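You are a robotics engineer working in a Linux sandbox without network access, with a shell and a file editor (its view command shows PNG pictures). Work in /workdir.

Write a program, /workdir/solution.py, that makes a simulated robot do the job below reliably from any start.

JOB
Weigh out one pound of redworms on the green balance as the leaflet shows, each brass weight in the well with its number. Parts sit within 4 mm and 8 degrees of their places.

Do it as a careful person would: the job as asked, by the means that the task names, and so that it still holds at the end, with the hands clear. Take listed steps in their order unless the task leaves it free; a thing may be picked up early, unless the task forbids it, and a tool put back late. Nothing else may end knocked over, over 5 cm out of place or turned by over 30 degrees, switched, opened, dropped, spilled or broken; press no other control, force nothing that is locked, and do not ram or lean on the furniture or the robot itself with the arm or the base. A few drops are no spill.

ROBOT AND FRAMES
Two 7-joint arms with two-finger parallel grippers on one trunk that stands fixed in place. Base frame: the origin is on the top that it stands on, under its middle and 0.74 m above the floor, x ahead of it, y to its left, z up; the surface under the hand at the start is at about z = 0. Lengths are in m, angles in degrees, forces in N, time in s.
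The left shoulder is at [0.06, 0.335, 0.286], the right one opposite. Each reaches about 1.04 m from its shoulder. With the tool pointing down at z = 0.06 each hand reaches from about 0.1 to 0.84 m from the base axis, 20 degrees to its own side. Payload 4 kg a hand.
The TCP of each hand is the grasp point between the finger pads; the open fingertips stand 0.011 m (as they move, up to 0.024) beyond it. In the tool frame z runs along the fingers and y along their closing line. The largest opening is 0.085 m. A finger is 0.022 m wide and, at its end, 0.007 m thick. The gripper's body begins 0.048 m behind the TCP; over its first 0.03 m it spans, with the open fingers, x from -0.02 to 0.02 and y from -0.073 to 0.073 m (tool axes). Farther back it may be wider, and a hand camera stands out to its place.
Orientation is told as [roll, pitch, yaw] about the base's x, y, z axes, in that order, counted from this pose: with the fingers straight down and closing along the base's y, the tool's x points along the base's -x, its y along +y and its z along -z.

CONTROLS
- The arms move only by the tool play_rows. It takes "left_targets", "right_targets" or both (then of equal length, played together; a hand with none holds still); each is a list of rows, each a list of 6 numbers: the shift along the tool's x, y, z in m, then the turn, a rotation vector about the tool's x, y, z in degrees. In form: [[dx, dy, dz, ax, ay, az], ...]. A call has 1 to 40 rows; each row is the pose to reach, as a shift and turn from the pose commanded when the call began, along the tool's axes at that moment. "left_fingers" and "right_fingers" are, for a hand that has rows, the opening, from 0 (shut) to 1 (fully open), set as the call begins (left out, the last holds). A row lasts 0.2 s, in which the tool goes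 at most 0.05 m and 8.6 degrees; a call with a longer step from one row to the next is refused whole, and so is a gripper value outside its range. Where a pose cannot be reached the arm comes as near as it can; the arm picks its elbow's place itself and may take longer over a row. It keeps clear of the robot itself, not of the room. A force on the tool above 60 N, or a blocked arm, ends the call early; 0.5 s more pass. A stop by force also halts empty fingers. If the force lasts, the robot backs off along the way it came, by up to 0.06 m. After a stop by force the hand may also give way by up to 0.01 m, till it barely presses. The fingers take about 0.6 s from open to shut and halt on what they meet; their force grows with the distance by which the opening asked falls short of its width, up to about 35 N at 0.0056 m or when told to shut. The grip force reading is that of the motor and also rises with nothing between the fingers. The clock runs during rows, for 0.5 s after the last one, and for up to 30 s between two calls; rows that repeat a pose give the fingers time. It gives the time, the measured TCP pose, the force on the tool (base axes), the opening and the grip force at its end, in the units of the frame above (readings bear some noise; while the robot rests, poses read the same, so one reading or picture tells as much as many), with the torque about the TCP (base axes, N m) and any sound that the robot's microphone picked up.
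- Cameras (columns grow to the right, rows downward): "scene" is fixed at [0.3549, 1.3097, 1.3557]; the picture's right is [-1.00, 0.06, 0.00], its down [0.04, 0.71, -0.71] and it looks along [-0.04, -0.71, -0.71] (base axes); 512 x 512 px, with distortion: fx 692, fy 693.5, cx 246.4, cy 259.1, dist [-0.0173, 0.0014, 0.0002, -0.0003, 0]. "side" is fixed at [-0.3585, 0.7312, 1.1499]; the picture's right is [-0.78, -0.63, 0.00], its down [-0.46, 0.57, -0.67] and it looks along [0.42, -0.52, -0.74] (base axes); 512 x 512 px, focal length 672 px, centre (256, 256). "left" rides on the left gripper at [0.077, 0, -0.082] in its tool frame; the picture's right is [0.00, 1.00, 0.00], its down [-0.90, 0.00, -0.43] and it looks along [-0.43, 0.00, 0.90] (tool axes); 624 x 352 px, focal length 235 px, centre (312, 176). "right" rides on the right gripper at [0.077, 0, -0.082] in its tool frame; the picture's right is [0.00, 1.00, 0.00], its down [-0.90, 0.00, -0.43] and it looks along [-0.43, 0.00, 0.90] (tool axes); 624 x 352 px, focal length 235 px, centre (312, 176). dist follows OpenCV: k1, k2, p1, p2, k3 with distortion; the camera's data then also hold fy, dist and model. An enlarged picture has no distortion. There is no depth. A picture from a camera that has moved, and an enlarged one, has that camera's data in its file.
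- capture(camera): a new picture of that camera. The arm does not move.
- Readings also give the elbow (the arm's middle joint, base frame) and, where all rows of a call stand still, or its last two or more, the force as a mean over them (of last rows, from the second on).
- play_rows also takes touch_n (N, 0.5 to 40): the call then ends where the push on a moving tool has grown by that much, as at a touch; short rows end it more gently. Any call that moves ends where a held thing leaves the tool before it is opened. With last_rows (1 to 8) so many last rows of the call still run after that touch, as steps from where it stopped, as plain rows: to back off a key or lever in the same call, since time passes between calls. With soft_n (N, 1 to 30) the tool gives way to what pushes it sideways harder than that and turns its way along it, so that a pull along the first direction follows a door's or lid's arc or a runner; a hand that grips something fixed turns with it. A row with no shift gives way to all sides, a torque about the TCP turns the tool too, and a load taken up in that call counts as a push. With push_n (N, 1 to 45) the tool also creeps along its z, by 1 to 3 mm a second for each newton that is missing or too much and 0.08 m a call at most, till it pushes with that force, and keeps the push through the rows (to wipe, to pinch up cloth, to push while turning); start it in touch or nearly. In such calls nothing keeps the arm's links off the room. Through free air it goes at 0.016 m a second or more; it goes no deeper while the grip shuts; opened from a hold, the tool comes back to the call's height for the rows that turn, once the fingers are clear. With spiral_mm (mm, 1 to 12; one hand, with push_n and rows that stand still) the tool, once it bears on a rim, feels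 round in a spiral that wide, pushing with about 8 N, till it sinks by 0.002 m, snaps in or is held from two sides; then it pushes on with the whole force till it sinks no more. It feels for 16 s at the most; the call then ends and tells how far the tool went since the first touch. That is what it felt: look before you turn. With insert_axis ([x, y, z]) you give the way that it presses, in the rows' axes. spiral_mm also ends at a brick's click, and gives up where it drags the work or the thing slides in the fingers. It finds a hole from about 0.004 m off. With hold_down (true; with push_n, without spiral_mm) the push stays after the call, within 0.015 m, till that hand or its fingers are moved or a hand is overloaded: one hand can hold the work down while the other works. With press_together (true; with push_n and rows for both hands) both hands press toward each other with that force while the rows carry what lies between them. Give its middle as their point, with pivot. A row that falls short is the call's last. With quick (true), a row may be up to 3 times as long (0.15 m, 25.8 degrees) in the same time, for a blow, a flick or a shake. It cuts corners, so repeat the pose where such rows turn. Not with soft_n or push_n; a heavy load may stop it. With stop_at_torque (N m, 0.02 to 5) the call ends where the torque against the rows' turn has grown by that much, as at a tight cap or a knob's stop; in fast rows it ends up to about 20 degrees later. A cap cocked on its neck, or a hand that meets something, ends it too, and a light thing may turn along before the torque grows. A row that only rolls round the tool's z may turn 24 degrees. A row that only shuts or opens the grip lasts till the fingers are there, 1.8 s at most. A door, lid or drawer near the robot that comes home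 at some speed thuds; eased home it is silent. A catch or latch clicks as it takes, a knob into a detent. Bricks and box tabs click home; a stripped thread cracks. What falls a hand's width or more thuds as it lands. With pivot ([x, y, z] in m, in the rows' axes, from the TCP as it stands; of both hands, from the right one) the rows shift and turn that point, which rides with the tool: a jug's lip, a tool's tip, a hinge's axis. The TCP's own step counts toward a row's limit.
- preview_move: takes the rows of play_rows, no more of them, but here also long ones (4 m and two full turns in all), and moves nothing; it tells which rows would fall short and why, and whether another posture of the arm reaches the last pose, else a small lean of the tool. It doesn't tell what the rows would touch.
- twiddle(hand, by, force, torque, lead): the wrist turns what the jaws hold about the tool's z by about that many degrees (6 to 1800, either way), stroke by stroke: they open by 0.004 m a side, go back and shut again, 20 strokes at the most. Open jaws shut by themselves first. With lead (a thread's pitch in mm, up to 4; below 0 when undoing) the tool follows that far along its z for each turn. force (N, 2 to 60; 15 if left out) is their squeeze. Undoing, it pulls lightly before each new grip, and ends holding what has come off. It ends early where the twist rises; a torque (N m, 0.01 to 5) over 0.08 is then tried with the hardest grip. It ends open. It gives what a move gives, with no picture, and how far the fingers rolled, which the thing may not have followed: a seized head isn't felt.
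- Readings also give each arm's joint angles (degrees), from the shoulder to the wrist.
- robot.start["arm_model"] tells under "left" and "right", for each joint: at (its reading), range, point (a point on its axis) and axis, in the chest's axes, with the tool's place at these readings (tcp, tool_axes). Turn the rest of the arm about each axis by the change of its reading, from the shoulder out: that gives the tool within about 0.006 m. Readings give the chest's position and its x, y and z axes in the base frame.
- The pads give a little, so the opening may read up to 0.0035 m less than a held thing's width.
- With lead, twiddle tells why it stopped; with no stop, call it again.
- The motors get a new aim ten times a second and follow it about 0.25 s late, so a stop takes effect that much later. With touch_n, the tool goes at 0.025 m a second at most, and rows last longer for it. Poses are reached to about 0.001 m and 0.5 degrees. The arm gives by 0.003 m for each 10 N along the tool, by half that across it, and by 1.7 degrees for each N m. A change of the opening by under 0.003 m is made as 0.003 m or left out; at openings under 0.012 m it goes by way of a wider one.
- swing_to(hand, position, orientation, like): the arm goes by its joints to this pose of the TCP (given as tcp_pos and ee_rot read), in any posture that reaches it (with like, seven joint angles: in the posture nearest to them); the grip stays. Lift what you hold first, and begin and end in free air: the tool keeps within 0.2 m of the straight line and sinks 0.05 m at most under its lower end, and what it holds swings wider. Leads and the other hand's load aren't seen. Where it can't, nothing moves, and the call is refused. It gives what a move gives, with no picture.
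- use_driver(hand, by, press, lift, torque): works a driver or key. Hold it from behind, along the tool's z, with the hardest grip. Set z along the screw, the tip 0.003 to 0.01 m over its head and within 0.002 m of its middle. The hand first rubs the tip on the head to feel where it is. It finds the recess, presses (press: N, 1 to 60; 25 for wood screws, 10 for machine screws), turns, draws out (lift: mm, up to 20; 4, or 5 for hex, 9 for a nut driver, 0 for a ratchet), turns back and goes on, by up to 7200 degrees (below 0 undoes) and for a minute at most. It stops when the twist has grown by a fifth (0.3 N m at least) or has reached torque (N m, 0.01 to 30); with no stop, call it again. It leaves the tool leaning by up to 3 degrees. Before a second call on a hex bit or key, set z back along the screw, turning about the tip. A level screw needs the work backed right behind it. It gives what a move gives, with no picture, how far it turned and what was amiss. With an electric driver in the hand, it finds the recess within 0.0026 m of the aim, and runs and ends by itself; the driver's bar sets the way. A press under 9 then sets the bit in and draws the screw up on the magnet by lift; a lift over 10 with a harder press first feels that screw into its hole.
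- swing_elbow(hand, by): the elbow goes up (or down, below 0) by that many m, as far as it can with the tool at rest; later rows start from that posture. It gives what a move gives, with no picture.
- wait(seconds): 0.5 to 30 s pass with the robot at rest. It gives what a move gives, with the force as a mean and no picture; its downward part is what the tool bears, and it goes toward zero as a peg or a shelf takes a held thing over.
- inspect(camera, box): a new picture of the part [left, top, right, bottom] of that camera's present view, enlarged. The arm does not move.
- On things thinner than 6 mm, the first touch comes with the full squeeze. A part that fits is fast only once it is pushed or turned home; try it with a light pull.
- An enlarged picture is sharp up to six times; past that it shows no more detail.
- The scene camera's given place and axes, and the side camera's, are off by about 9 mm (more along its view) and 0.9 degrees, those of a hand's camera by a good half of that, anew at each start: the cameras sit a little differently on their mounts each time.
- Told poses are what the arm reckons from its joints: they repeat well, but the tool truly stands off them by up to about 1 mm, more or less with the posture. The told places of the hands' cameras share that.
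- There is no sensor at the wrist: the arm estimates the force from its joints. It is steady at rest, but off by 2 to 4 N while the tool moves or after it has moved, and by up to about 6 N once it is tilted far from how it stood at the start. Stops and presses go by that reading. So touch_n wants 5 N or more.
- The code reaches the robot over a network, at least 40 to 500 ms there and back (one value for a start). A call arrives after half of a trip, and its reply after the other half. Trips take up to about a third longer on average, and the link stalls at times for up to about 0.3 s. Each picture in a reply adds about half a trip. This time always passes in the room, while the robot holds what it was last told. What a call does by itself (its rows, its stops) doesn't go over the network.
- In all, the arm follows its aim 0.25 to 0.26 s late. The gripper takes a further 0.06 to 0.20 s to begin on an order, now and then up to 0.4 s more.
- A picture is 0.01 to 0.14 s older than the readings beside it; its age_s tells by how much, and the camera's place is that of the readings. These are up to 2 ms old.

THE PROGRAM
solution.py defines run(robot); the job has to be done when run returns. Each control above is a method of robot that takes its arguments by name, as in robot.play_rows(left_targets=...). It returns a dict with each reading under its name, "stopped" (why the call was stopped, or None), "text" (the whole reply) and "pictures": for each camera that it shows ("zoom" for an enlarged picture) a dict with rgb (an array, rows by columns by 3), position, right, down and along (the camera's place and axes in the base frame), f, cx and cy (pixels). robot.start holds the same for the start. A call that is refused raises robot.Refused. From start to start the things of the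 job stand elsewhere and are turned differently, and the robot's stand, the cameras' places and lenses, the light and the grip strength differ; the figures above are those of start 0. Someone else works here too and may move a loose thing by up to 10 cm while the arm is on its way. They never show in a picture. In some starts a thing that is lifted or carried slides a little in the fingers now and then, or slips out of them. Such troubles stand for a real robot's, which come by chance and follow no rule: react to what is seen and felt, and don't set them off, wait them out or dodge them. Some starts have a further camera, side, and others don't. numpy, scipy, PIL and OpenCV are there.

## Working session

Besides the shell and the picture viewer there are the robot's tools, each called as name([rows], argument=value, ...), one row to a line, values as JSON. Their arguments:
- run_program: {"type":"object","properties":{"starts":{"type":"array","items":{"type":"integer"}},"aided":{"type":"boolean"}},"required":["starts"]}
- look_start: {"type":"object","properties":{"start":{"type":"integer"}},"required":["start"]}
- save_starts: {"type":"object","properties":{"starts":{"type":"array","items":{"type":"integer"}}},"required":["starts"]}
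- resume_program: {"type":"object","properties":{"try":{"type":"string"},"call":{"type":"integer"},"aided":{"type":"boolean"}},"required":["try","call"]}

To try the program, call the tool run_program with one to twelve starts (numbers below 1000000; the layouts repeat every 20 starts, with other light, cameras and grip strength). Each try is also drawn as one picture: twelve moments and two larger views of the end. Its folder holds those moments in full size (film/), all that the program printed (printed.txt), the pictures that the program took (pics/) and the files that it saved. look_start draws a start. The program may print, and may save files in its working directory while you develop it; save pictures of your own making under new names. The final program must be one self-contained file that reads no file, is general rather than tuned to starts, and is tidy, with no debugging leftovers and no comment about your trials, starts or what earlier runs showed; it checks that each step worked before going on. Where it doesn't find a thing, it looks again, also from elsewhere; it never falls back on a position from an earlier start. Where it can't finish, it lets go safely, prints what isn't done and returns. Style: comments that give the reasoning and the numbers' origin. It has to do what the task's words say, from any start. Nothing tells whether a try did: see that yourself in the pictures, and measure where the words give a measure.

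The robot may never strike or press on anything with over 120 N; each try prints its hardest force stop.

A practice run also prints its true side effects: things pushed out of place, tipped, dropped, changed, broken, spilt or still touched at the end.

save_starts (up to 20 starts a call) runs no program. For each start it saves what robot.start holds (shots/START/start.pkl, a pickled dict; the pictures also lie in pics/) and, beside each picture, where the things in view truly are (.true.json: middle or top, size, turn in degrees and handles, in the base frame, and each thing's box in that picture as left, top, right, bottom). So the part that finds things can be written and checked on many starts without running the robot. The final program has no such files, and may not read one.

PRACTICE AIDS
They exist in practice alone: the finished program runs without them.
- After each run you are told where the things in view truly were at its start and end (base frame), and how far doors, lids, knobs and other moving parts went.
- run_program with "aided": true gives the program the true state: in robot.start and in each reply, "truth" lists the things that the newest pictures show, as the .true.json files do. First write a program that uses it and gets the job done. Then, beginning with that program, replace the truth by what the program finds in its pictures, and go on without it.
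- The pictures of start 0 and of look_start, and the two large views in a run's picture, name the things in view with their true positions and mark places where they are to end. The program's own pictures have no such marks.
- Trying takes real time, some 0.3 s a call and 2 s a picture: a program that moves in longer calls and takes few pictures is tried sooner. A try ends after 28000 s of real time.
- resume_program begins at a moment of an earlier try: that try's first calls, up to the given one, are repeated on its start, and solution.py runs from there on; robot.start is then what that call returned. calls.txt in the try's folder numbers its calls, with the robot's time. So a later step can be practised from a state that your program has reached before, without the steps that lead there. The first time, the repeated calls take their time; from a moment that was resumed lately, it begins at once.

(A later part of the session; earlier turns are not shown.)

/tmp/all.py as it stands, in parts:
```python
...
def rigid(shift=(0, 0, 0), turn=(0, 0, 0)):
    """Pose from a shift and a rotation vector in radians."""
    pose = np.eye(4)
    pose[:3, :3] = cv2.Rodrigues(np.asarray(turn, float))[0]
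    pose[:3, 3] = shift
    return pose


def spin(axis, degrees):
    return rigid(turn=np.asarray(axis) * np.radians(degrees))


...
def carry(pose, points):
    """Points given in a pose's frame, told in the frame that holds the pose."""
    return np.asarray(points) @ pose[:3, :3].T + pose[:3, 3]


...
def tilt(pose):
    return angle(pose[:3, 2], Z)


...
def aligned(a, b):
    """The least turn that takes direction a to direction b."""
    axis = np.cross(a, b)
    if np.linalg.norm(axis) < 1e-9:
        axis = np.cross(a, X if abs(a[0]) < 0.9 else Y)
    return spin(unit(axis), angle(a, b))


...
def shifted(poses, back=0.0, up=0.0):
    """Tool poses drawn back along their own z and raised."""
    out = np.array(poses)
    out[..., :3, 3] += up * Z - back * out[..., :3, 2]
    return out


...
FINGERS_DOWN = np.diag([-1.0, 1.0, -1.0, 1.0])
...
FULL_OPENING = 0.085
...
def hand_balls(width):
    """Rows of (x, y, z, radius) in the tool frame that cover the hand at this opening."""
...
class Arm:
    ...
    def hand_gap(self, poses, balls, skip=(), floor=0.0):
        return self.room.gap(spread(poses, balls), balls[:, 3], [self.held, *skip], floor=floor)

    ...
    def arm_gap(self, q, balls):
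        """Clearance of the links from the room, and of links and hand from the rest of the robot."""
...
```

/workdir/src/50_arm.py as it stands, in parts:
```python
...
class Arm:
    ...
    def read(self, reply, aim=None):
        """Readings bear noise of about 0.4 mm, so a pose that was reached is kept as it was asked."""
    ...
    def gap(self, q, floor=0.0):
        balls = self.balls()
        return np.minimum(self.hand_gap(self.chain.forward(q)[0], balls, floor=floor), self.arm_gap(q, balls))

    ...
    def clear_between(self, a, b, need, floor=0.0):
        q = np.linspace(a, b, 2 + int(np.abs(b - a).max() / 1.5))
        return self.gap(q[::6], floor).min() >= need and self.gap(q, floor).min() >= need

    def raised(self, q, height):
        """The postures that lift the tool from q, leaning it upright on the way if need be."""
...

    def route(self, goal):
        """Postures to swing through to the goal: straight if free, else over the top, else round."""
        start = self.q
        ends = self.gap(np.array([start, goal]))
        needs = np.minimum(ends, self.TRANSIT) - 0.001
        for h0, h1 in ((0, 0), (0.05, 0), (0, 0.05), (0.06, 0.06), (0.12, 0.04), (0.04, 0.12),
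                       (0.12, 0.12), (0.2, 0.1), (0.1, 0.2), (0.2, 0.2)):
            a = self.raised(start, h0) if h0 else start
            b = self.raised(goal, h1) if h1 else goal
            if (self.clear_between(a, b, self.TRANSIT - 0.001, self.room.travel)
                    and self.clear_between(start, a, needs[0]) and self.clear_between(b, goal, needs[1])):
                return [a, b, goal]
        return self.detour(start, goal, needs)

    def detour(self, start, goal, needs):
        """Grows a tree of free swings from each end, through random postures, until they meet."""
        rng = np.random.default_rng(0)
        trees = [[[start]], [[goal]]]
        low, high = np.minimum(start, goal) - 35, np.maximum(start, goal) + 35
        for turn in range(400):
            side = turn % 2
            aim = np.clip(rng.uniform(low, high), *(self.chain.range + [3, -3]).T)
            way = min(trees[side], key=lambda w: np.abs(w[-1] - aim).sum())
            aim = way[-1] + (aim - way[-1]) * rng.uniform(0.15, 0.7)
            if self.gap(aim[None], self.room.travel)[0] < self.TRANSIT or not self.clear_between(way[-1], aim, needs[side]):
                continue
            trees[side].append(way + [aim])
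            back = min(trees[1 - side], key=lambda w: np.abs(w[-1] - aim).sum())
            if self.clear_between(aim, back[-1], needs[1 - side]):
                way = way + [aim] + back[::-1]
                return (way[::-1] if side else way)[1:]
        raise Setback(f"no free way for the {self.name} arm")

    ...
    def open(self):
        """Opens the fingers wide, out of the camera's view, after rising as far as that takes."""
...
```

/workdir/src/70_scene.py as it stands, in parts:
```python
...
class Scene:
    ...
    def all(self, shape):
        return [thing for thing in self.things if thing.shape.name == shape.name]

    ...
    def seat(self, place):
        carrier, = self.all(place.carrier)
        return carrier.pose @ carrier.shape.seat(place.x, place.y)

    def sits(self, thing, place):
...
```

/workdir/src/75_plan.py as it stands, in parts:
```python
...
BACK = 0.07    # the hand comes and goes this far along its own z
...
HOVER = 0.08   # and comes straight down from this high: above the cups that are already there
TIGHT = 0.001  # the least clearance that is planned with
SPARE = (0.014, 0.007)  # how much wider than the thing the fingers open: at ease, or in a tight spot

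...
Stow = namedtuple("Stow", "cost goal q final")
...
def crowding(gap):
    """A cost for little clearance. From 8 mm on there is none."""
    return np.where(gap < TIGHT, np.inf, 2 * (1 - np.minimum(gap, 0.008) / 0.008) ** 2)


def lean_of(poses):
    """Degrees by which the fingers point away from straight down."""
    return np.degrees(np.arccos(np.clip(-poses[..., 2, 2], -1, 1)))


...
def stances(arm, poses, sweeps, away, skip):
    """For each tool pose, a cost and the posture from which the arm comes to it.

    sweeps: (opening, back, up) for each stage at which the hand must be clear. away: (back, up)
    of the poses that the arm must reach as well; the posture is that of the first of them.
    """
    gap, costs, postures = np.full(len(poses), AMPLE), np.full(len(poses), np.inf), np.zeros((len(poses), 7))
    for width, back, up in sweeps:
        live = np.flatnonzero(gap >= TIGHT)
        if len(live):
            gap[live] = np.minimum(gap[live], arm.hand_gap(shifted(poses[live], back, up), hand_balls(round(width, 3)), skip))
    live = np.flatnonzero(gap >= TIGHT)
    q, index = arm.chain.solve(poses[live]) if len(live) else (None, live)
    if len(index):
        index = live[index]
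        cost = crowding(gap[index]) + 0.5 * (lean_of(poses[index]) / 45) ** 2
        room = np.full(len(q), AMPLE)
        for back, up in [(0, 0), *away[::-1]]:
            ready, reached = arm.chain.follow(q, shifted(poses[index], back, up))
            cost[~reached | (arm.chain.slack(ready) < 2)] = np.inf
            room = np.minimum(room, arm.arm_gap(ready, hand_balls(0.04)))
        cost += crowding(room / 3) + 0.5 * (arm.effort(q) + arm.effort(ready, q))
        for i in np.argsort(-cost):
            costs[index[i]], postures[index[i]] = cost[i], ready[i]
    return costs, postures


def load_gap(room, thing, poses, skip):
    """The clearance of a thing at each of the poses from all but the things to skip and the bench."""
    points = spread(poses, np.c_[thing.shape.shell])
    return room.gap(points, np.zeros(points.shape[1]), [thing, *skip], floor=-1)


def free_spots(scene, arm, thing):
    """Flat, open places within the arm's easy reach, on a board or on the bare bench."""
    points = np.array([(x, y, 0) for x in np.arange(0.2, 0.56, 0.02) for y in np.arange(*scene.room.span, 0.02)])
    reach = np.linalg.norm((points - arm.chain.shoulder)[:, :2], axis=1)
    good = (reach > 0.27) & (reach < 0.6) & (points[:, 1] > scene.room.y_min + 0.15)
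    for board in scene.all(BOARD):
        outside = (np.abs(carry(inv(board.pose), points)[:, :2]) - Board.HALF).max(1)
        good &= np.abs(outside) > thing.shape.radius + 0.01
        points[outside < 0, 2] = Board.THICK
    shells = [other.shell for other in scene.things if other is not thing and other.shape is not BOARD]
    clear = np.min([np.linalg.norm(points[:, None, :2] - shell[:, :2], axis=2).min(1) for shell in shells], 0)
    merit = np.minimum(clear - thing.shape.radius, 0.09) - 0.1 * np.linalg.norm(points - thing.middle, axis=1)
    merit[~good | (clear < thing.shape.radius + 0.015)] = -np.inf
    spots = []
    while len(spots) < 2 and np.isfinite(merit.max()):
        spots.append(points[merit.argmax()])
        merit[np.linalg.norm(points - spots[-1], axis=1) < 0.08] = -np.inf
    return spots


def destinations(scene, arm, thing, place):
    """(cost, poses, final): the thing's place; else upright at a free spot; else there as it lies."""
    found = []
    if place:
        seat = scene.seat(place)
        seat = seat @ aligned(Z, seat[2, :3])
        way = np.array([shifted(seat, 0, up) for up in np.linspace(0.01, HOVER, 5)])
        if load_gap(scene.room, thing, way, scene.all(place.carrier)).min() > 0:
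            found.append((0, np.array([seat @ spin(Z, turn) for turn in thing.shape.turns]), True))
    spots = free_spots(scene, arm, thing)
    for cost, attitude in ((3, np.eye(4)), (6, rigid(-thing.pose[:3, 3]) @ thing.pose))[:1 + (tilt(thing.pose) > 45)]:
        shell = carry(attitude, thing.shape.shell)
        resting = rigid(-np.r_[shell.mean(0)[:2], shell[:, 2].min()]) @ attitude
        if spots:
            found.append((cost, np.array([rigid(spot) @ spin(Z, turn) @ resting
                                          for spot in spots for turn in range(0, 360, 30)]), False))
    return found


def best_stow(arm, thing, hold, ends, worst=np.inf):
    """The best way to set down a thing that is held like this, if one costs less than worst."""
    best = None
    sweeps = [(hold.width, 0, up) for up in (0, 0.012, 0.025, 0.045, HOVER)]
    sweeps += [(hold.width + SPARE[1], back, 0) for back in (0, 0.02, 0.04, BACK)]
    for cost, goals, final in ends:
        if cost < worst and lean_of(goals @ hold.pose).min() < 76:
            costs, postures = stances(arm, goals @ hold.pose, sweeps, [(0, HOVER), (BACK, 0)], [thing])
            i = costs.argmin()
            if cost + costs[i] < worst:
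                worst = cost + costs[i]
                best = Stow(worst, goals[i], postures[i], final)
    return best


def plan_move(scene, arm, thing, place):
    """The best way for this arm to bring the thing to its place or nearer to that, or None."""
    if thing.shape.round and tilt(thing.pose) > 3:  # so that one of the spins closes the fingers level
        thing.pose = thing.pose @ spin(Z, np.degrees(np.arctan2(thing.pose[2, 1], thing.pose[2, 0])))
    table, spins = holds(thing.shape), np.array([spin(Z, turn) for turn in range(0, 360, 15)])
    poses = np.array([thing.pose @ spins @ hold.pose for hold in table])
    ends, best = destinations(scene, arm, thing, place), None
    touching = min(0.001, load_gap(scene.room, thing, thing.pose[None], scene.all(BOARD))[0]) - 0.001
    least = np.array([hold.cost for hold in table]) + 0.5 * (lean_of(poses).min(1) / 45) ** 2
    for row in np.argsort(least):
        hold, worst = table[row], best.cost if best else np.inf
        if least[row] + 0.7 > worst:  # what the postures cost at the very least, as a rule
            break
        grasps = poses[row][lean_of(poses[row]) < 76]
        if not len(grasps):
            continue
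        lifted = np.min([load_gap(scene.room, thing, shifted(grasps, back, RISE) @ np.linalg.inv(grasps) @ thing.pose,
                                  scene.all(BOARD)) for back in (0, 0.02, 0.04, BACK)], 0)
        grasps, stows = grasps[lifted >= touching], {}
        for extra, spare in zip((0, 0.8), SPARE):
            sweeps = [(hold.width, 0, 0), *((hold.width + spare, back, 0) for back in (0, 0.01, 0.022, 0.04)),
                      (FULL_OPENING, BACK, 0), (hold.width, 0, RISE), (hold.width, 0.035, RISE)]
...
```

```bash
cd /workdir && python - <<'E'
def sub(path, a, b):
    s=open(path).read(); assert s.count(a)>=1,(path,a); open(path,'w').write(s.replace(a,b,1))
s=open('src/75_plan.py').read()
i,j=s.index('def destinations'),s.index('def plan_move')
s=s[:i]+'''def destinations(scene, arm, thing, place):
    """(costs, poses, final): the thing's place; else upright at a free spot; else there as it lies."""
    found = []
    if place:
        seat = scene.seat(place)
        way = np.array([shifted(seat, 0, up) for up in np.linspace(0.01, HOVER, 5)])
        if load_gap(scene.room, thing, way, scene.all(place.carrier)).min() > 0:
            found.append((np.zeros(1), np.array([seat @ spin(Z, turn) for turn in thing.shape.turns]), True))
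    stops = np.array([rigid(spot) @ spin(Z, turn) for spot in free_spots(scene, arm, thing) for turn in range(0, 360, 30)])
    if len(stops):
        found.append((np.full(1, 3.0), stops, False))
    if len(stops) and tilt(thing.pose) > 45:
        lying = rigid(-thing.middle) @ thing.pose
        lying = rigid(-carry(lying, thing.shape.shell)[:, 2].min() * Z) @ lying
        # It must then lie so that the hand can come at it from its top end, 55 degrees off the vertical.
        top = np.degrees(np.arctan2(lying[1, 2], lying[0, 2]))
        again = stops @ rigid(0.03 * Z) @ spin(Z, top) @ spin(Y, 55) @ spin(Z, 180) @ FINGERS_DOWN
        costs, _ = stances(arm, again, [(FULL_OPENING, BACK, 0), (0.05, 0, 0)], [(BACK, 0)], [thing])
        found.append((5 + np.minimum(costs, 4), stops @ lying, False))
    return found


def best_stow(arm, thing, hold, ends, worst=np.inf):
    """The best way to set down a thing that is held like this, if one costs less than worst."""
    best = None
    sweeps = [(hold.width, 0, up) for up in (0, 0.012, 0.025, 0.045, HOVER)]
    sweeps += [(hold.width + SPARE[1], back, 0) for back in (0, 0.02, 0.04, BACK)]
    for extra, goals, final in ends:
        if extra.min() < worst and lean_of(goals @ hold.pose).min() < STEEPEST:
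            costs, postures = stances(arm, goals @ hold.pose, sweeps, [(0, HOVER), (BACK, 0)], [thing])
            i = (costs + extra).argmin()
            if (costs + extra)[i] < worst:
                worst = (costs + extra)[i]
                best = Stow(worst, goals[i], postures[i], final)
    return best


'''+s[j:]
s=s.replace('lean_of(poses[row]) < 76','lean_of(poses[row]) < STEEPEST').replace('''SPARE = (''','''STEEPEST = 76  # degrees from the vertical; beyond that the wrist comes down on the bench
SPARE = (''')
open('src/75_plan.py','w').write(s)
sub('src/70_scene.py','''        carrier, = self.all(place.carrier)
        return carrier.pose @ carrier.shape.seat(place.x, place.y)
''','''        """The pose in which a thing sits in its place. The pans stay level however the beam tips."""
        carrier, = self.all(place.carrier)
        seat = carrier.pose @ carrier.shape.seat(place.x, place.y)
        return seat @ aligned(Z, seat[2, :3])
''')
sub('src/80_handle.py','''        seat = scene.seat(place)
        return rigid((*aside, height)) @ seat @ aligned(Z, seat[2, :3]) @ turn''','''        return rigid((*aside, height)) @ scene.seat(place) @ turn''')
s=open('src/50_arm.py').read()
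i,j=s.index('    def route(self, goal):'),s.index('    def detour')
s=s[:i]+'''    def route(self, goal):
        """Postures to swing through to the goal: straight if free, else over the top, else round."""
        start = self.q
        needs = np.minimum(self.gap(np.array([start, goal])), self.TRANSIT) - 0.001
        # If an end is in a narrow place, the way to it may be as narrow, but only if no wider one is found.
        for need in dict.fromkeys([self.TRANSIT - 0.001, max(needs.min(), 0.002)]):
            for h0, h1 in ((0, 0), (0.05, 0), (0, 0.05), (0.06, 0.06), (0.12, 0.04), (0.04, 0.12),
                           (0.12, 0.12), (0.2, 0.1), (0.1, 0.2), (0.2, 0.2)):
                a = self.raised(start, h0) if h0 else start
                b = self.raised(goal, h1) if h1 else goal
                if (self.clear_between(a, b, need, self.room.travel + self.TRANSIT - need)
                        and self.clear_between(start, a, needs[0]) and self.clear_between(b, goal, needs[1])):
                    return [a, b, goal]
        return self.detour(start, goal, needs)

'''+s[j:]
open('src/50_arm.py','w').write(s)
E
export OMP_NUM_THREADS=1 OPENBLAS_NUM_THREADS=1; (python /tmp/t12.py 0 3 4 6 9 10 > /tmp/o1 2>&1 &) ; sleep 1; python /tmp/t12.py 11 12 14 16 17 18 > /tmp/o2 2>&1; sleep 10; cat /tmp/o1 /tmp/o2 | sed 's/q \[.*\]//' | awk '/cost [01]\./ && !/cost 1\.[89]/ {n++; next} {print} END {print n, "easy"}'
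```

```text
start 0
  r cup of at [ 0.17 -0.25] tilt  14 cost 3.0 hold 0.4 w55+14 alpha 30 lean 26 stow 1.8 True  t 3.5 0.3
start 3
  l 2 oz w at [0.18 0.25] tilt 100 cost 11.1 hold 2.3 w22+14 alpha 120 lean 20 stow 7.7 False  t 10.4 0.2
  l 2 oz w at [0.28 0.17] tilt 100 cost 5.6 hold 1.1 w16+14 alpha 45 lean 55 stow 2.0 True  t 11.9 0.6
  r cup of at [ 0.18 -0.3 ] tilt  13 cost 5.0 hold 0.6 w55+14 alpha 45 lean 34 stow 3.6 False  t 6.2 0.2
start 4
  l 2 oz w at [0.22 0.66] tilt 100 cost 11.0 hold 1.3 w22+14 alpha 90 lean 10 stow 9.3 False  t 5.5 0.2
  l 2 oz w at [0.3  0.68] tilt 100 cost 10.7 hold 1.3 w22+14 alpha 90 lean 10 stow 9.2 False  t 6.3 0.2
  l 2 oz w at [0.3  0.68] tilt 100 cost 10.7 hold 1.3 w22+14 alpha 90 lean 10 stow 9.2 False  t 6.8 0.2
  l 2 oz w at [0.3  0.68] tilt 100 cost 10.7 hold 1.3 w22+14 alpha 90 lean 10 stow 9.2 False  t 6.2 0.2
  l 2 oz w at [0.3  0.68] tilt 100 cost 10.7 hold 1.3 w22+14 alpha 90 lean 10 stow 9.2 False  t 5.8 0.2
  l 2 oz w at [0.3  0.68] tilt 100 cost 10.7 hold 1.3 w22+14 alpha 90 lean 10 stow 9.2 False  t 5.6 0.2
  l 2 oz w at [0.3  0.68] tilt 100 cost 10.7 hold 1.3 w22+14 alpha 90 lean 10 stow 9.2 False  t 5.7 0.2
  l 2 oz w at [0.3  0.68] tilt 100 cost 10.7 hold 1.3 w22+14 alpha 90 lean 10 stow 9.2 False  t 5.9 0.3
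  l 2 oz w at [0.3  0.68] tilt 100 cost 10.7 hold 1.3 w22+14 alpha 90 lean 10 stow 9.2 False  t 9.1 0.2
  l 2 oz w at [0.3  0.68] tilt 100 cost 10.7 hold 1.3 w22+14 alpha 90 lean 10 stow 9.2 False  t 7.0 0.2
  l 2 oz w at [0.3  0.68] tilt 100 cost 10.7 hold 1.3 w22+14 alpha 90 lean 10 stow 9.2 False  t 5.9 0.2
start 6
  r cup of at [ 0.27 -0.49] tilt  86 cost 4.3 hold 1.3 w55+14 alpha 75 lean 19 stow 1.6 True  t 2.8 1.5
start 9
  r cup of at [ 0.18 -0.24] tilt   0 cost 1.8 hold 0.7 w55+14 alpha 15 lean 15 stow 0.1 True  t 2.8 0.2
  NO ROUTE [ -5.  33.  -0. 121.   3.  70.   1.] [125.  23.  -1. 133.  45.  76.  19.] [0.03 0.  ] [array([0.03, 0.03, 0.01]), array([0., 0., 0.])]
  r cup of at [ 0.16 -0.35] tilt  16 cost 4.2 hold 0.8 w55+14 alpha 60 lean 44 stow 2.7 True  t 3.1 3.9
start 10
  l 2 oz w at [0.53 0.43] tilt 100 cost 10.9 hold 1.3 w22+14 alpha 90 lean 10 stow 9.3 False  t 5.7 0.4
  l 2 oz w at [0.54 0.44] tilt 100 cost 10.7 hold 1.3 w22+14 alpha 90 lean 10 stow 9.2 False  t 5.9 0.5
  l 2 oz w at [0.54 0.44] tilt 100 cost 10.7 hold 1.3 w22+14 alpha 90 lean 10 stow 9.2 False  t 6.3 0.4
  l 2 oz w at [0.54 0.44] tilt 100 cost 10.7 hold 1.3 w22+14 alpha 90 lean 10 stow 9.2 False  t 5.8 0.4
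  l 2 oz w at [0.54 0.44] tilt 100 cost 10.7 hold 1.3 w22+14 alpha 90 lean 10 stow 9.2 False  t 5.7 0.4
  l 2 oz w at [0.54 0.44] tilt 100 cost 10.7 hold 1.3 w22+14 alpha 90 lean 10 stow 9.2 False  t 7.7 0.7
start 11
  r cup of at [ 0.41 -0.1 ] tilt  86 cost 8.8 hold 1.6 w55+14 alpha 90 lean 4 stow 7.1 False  t 9.1 0.2
  r cup of at [ 0.4  -0.22] tilt  86 cost 4.0 hold 0.8 w55+14 alpha 30 lean 56 stow 1.6 True  t 6.4 1.1
start 12
  l 4 oz w at [0.19 0.37] tilt  91 cost 12.6 hold 2.6 w28+14 alpha 120 lean 29 stow 9.4 False  t 10.8 0.2
  l 4 oz w at [0.34 0.33] tilt  91 cost 10.7 hold 1.5 w16+14 alpha 105 lean 14 stow 9.1 False  t 20.0 0.2
  l 4 oz w at [0.34 0.33] tilt  91 cost 10.7 hold 1.5 w16+14 alpha 105 lean 14 stow 9.1 False  t 20.8 0.3
  r 4 oz w at [0.34 0.33] tilt  91 cost 4.4 hold 0.8 w16+14 alpha 75 lean 16 stow 1.6 True  t 11.2 0.8
  r cup of at [ 0.18 -0.3 ] tilt  14 cost 4.7 hold 0.6 w55+14 alpha 45 lean 33 stow 3.6 False  t 4.6 0.2
start 14
  l 2 oz w at [0.13 0.33] tilt 100 cost 12.6 hold 3.1 w22+14 alpha 135 lean 35 stow 8.2 False  t 5.2 0.2
  l 2 oz w at [0.34 0.33] tilt 100 cost 6.2 hold 1.1 w16+14 alpha 45 lean 55 stow 1.9 True  t 9.6 0.5
start 16
  l 4 oz w at [0.17 0.29] tilt   0 cost 2.1 hold 0.8 w16+14 alpha 30 lean 30 stow 0.4 True  t 13.6 0.4
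  l 2 oz w at [0.18 0.29] tilt  90 cost 4.0 hold 1.4 w16+14 alpha 45 lean 45 stow 0.8 True  t 10.5 0.6
  r cup of at [ 0.17 -0.21] tilt  87 cost 7.8 hold 1.3 w55+14 alpha 75 lean 32 stow 4.8 False  t 3.3 0.3
start 17
  l 4 oz w at [0.19 0.34] tilt  91 cost 10.9 hold 2.6 w28+14 alpha 120 lean 29 stow 7.7 False  t 11.1 0.2
  l 4 oz w at [0.28 0.5 ] tilt  91 cost 3.1 hold 1.1 w16+14 alpha 30 lean 61 stow 0.4 True  t 12.4 0.4
start 18
  l 8 oz w at [0.05 0.18] tilt   0 cost 1.9 hold 0.9 w16+14 alpha 30 lean 30 stow 0.4 True  t 4.9 0.4
  r cup of at [ 0.15 -0.3 ] tilt  16 cost 2.6 hold 0.6 w55+14 alpha 45 lean 32 stow 1.2 True  t 1.8 0.6
97 easy
```

```bash
cd /workdir && python - <<'E'
def sub(path, a, b):
    s=open(path).read(); assert s.count(a)>=1,(path,a); open(path,'w').write(s.replace(a,b,1))
p='src/75_plan.py'
sub(p,'spin(Y, 55) @ spin(Z, 180) @ FINGERS_DOWN','spin(Y, 55) @ FINGERS_DOWN')
sub(p,'''    good = (reach > 0.27) & (reach < 0.6) & (points[:, 1] > scene.room.y_min + 0.15)
''','''    good = (reach > 0.27) & (reach < 0.6)
''')
sub(p,'''    merit = np.minimum(clear - thing.shape.radius, 0.09) - 0.1 * np.linalg.norm(points - thing.middle, axis=1)
''','''    walls = np.min([points[:, 1] - scene.room.y_min, scene.room.y_max - points[:, 1], scene.room.x_max - points[:, 0]], 0)
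    merit = (np.minimum(clear - thing.shape.radius, 0.08) + 0.3 * np.minimum(walls, 0.3) - 0.3 * np.abs(reach - 0.42)
             - 0.03 * np.linalg.norm(points - thing.middle, axis=1))
''')
sub(p,'while len(spots) < 2','while len(spots) < 3')
sub(p,'''            room = np.minimum(room, arm.arm_gap(ready, hand_balls(0.04)))
        cost += crowding(room / 3)''','''            room = np.minimum(room, arm.arm_gap(ready, hand_balls(0.04)))
        # The links, and the hand where a swing leaves it, want more room than the fingers do.
        room = np.minimum(room, arm.hand_gap(shifted(poses[index], back, up), hand_balls(0.04), skip))
        cost += crowding((room - 0.005) / 2)''')
sub(p,'np.full(1, 3.0)','np.full(1, 1.6)')
sub(p,'''            i = (costs + extra).argmin()
            if (costs + extra)[i] < worst:
                worst = (costs + extra)[i]
                best = Stow(worst, goals[i], postures[i], final)
''','''            # A leaning hand sees and feels less well; a close fit is better made after a new grip.
            costs += extra + final * (lean_of(hold.pose) / 45) ** 2
            i = costs.argmin()
            if costs[i] < worst:
                worst, best = costs[i], Stow(costs[i], goals[i], postures[i], final)
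''')
E
export OMP_NUM_THREADS=1 OPENBLAS_NUM_THREADS=1; (python /tmp/t12.py 0 3 4 6 9 10 > /tmp/o1 2>&1 &) ; sleep 1; python /tmp/t12.py 11 12 14 16 17 18 > /tmp/o2 2>&1; sleep 10; cat /tmp/o1 /tmp/o2 | sed 's/q \[.*\]//' | awk '/cost [01]\./ && !/cost 1\.[89]/ {n++; next} {print} END {print n, "easy"}'
```

```text
start 0
  r cup of at [ 0.17 -0.25] tilt  14 cost 3.1 hold 0.4 w55+14 alpha 30 lean 26 stow 1.9 False  t 4.7 0.2
start 3
  r 2 oz w at [0.18 0.25] tilt 100 cost 10.0 hold 1.7 w22+14 alpha 105 lean 5 stow 6.2 False  t 9.1 0.6
  r 2 oz w at [ 0.48 -0.31] tilt 100 cost 5.4 hold 1.1 w16+14 alpha 45 lean 55 stow 2.2 False  t 7.8 0.2
  r cup of at [ 0.18 -0.3 ] tilt  13 cost 3.6 hold 0.6 w55+14 alpha 45 lean 34 stow 2.2 False  t 4.8 0.2
start 4
  l 2 oz w at [0.22 0.66] tilt 100 cost 8.0 hold 1.3 w22+14 alpha 90 lean 10 stow 6.4 False  t 5.8 0.2
  l 2 oz w at [0.42 0.44] tilt 100 cost 5.8 hold 1.1 w16+14 alpha 45 lean 55 stow 2.2 False  t 7.9 1.0
  r cup of at [ 0.14 -0.23] tilt  12 cost 2.2 hold 0.4 w55+14 alpha 30 lean 26 stow 1.0 True  t 5.7 0.2
  NO PLAN [('cup of redworms', array([0.12, 0.03, 0.03]), np.float64(69.31151188052489))]
start 6
  r cup of at [ 0.27 -0.49] tilt  86 cost 7.0 hold 1.3 w55+14 alpha 75 lean 19 stow 3.5 False  t 2.7 1.3
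start 9
  l 2 oz w at [0.18 0.34] tilt   0 cost 2.0 hold 0.4 w16+14 alpha 30 lean 30 stow 1.0 True  t 6.0 0.2
  r cup of at [ 0.18 -0.24] tilt   0 cost 2.0 hold 0.7 w55+14 alpha 15 lean 15 stow 0.2 True  t 3.3 0.2
  r cup of at [ 0.16 -0.35] tilt  16 cost 3.6 hold 0.6 w55+14 alpha 45 lean 30 stow 2.2 False  t 3.7 0.2
start 10
  l 2 oz w at [0.16 0.33] tilt   0 cost 2.2 hold 0.4 w16+14 alpha 30 lean 30 stow 1.1 True  t 10.5 0.2
  l 2 oz w at [0.53 0.43] tilt 100 cost 8.0 hold 1.3 w22+14 alpha 90 lean 10 stow 6.4 False  t 6.1 0.5
  l 2 oz w at [0.44 0.48] tilt 100 cost 6.0 hold 2.1 w16+14 alpha 60 lean 40 stow 2.7 False  t 8.5 0.2
  r cup of at [ 0.15 -0.38] tilt  14 cost 3.6 hold 0.6 w55+14 alpha 45 lean 31 stow 2.2 False  t 10.3 0.3
  r cup of at [ 0.11 -0.24] tilt  98 cost 4.0 hold 0.6 w55+14 alpha 45 lean 53 stow 2.2 False  t 4.3 1.1
  l 2 oz w at [0.54 0.44] tilt 100 cost 10.7 hold 1.3 w22+14 alpha 90 lean 10 stow 9.2 False  t 8.3 0.9
start 11
  r cup of at [ 0.41 -0.1 ] tilt  86 cost 7.9 hold 1.6 w55+14 alpha 90 lean 4 stow 6.1 False  t 4.2 0.3
  r cup of at [ 0.48 -0.3 ] tilt  86 cost 3.4 hold 0.6 w55+14 alpha 45 lean 41 stow 2.3 False  t 6.2 0.2
start 12
  l 4 oz w at [0.19 0.37] tilt  91 cost 9.7 hold 2.6 w28+14 alpha 120 lean 29 stow 6.5 False  t 9.8 0.2
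  l 4 oz w at [0.48 0.41] tilt  91 cost 4.6 hold 1.4 w16+14 alpha 45 lean 46 stow 1.8 True  t 16.8 0.4
  r cup of at [ 0.18 -0.3 ] tilt  14 cost 3.3 hold 0.6 w55+14 alpha 45 lean 33 stow 2.2 False  t 4.7 0.2
start 14
  l 8 oz w at [0.17 0.4 ] tilt   0 cost 2.2 hold 0.9 w16+14 alpha 30 lean 30 stow 0.7 True  t 6.6 0.2
  l 2 oz w at [0.13 0.33] tilt 100 cost 11.4 hold 3.1 w22+14 alpha 135 lean 35 stow 7.0 False  t 4.2 0.2
  l 2 oz w at [0.42 0.39] tilt 100 cost 5.8 hold 1.1 w16+14 alpha 45 lean 55 stow 2.2 False  t 7.8 0.3
start 16
  l 4 oz w at [0.17 0.29] tilt   0 cost 2.5 hold 0.8 w16+14 alpha 30 lean 30 stow 0.8 True  t 19.3 0.3
  l 2 oz w at [0.18 0.29] tilt  90 cost 4.9 hold 1.1 w16+14 alpha 45 lean 45 stow 2.2 False  t 11.6 0.4
  r cup of at [ 0.17 -0.21] tilt  87 cost 6.2 hold 1.3 w55+14 alpha 75 lean 32 stow 3.2 False  t 3.5 0.3
start 17
  l 4 oz w at [0.19 0.34] tilt  91 cost 9.8 hold 2.6 w28+14 alpha 120 lean 29 stow 6.7 False  t 11.8 0.2
  l 4 oz w at [0.46 0.46] tilt  91 cost 4.4 hold 1.4 w16+14 alpha 45 lean 46 stow 1.7 True  t 15.4 0.4
start 18
  l 8 oz w at [0.05 0.18] tilt   0 cost 2.4 hold 0.9 w16+14 alpha 30 lean 30 stow 0.8 True  t 11.4 0.3
  r cup of at [ 0.15 -0.3 ] tilt  16 cost 3.6 hold 0.6 w55+14 alpha 45 lean 32 stow 2.2 False  t 3.4 0.6
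110 easy
```

```bash
cd /workdir; ls; ls src dev; cat build.sh; wc -l src/*.py
```

```text
build.sh
dev
pics
runs
shots
solution.py
src
start0
v
dev:
brass.pkl
cal.pkl
cal13.pkl
collect.py
data.py
fake.py
fit0.py
fit1.py
fit2.py
k0.py
m2.py
mont.py
ortho.py
red.pkl
tomo.py
tomo2.py
vis.py

src:
00_head.py
10_geometry.py
20_shapes.py
30_camera.py
40_kinematics.py
45_room.py
50_arm.py
55_look.py
60_fit.py
65_search.py
70_scene.py
75_plan.py
80_handle.py
90_job.py
#!/bin/bash
# build.sh [extra dev files]: concatenates src into solution.py
cd /workdir; cat src/[0-9]*.py "$@" > solution.py
    8 src/00_head.py
  114 src/10_geometry.py
  213 src/20_shapes.py
  132 src/30_camera.py
  112 src/40_kinematics.py
  126 src/45_room.py
  229 src/50_arm.py
   48 src/55_look.py
  112 src/60_fit.py
  178 src/65_search.py
  224 src/70_scene.py
  226 src/75_plan.py
  141 src/80_handle.py
   66 src/90_job.py
 1929 total
```

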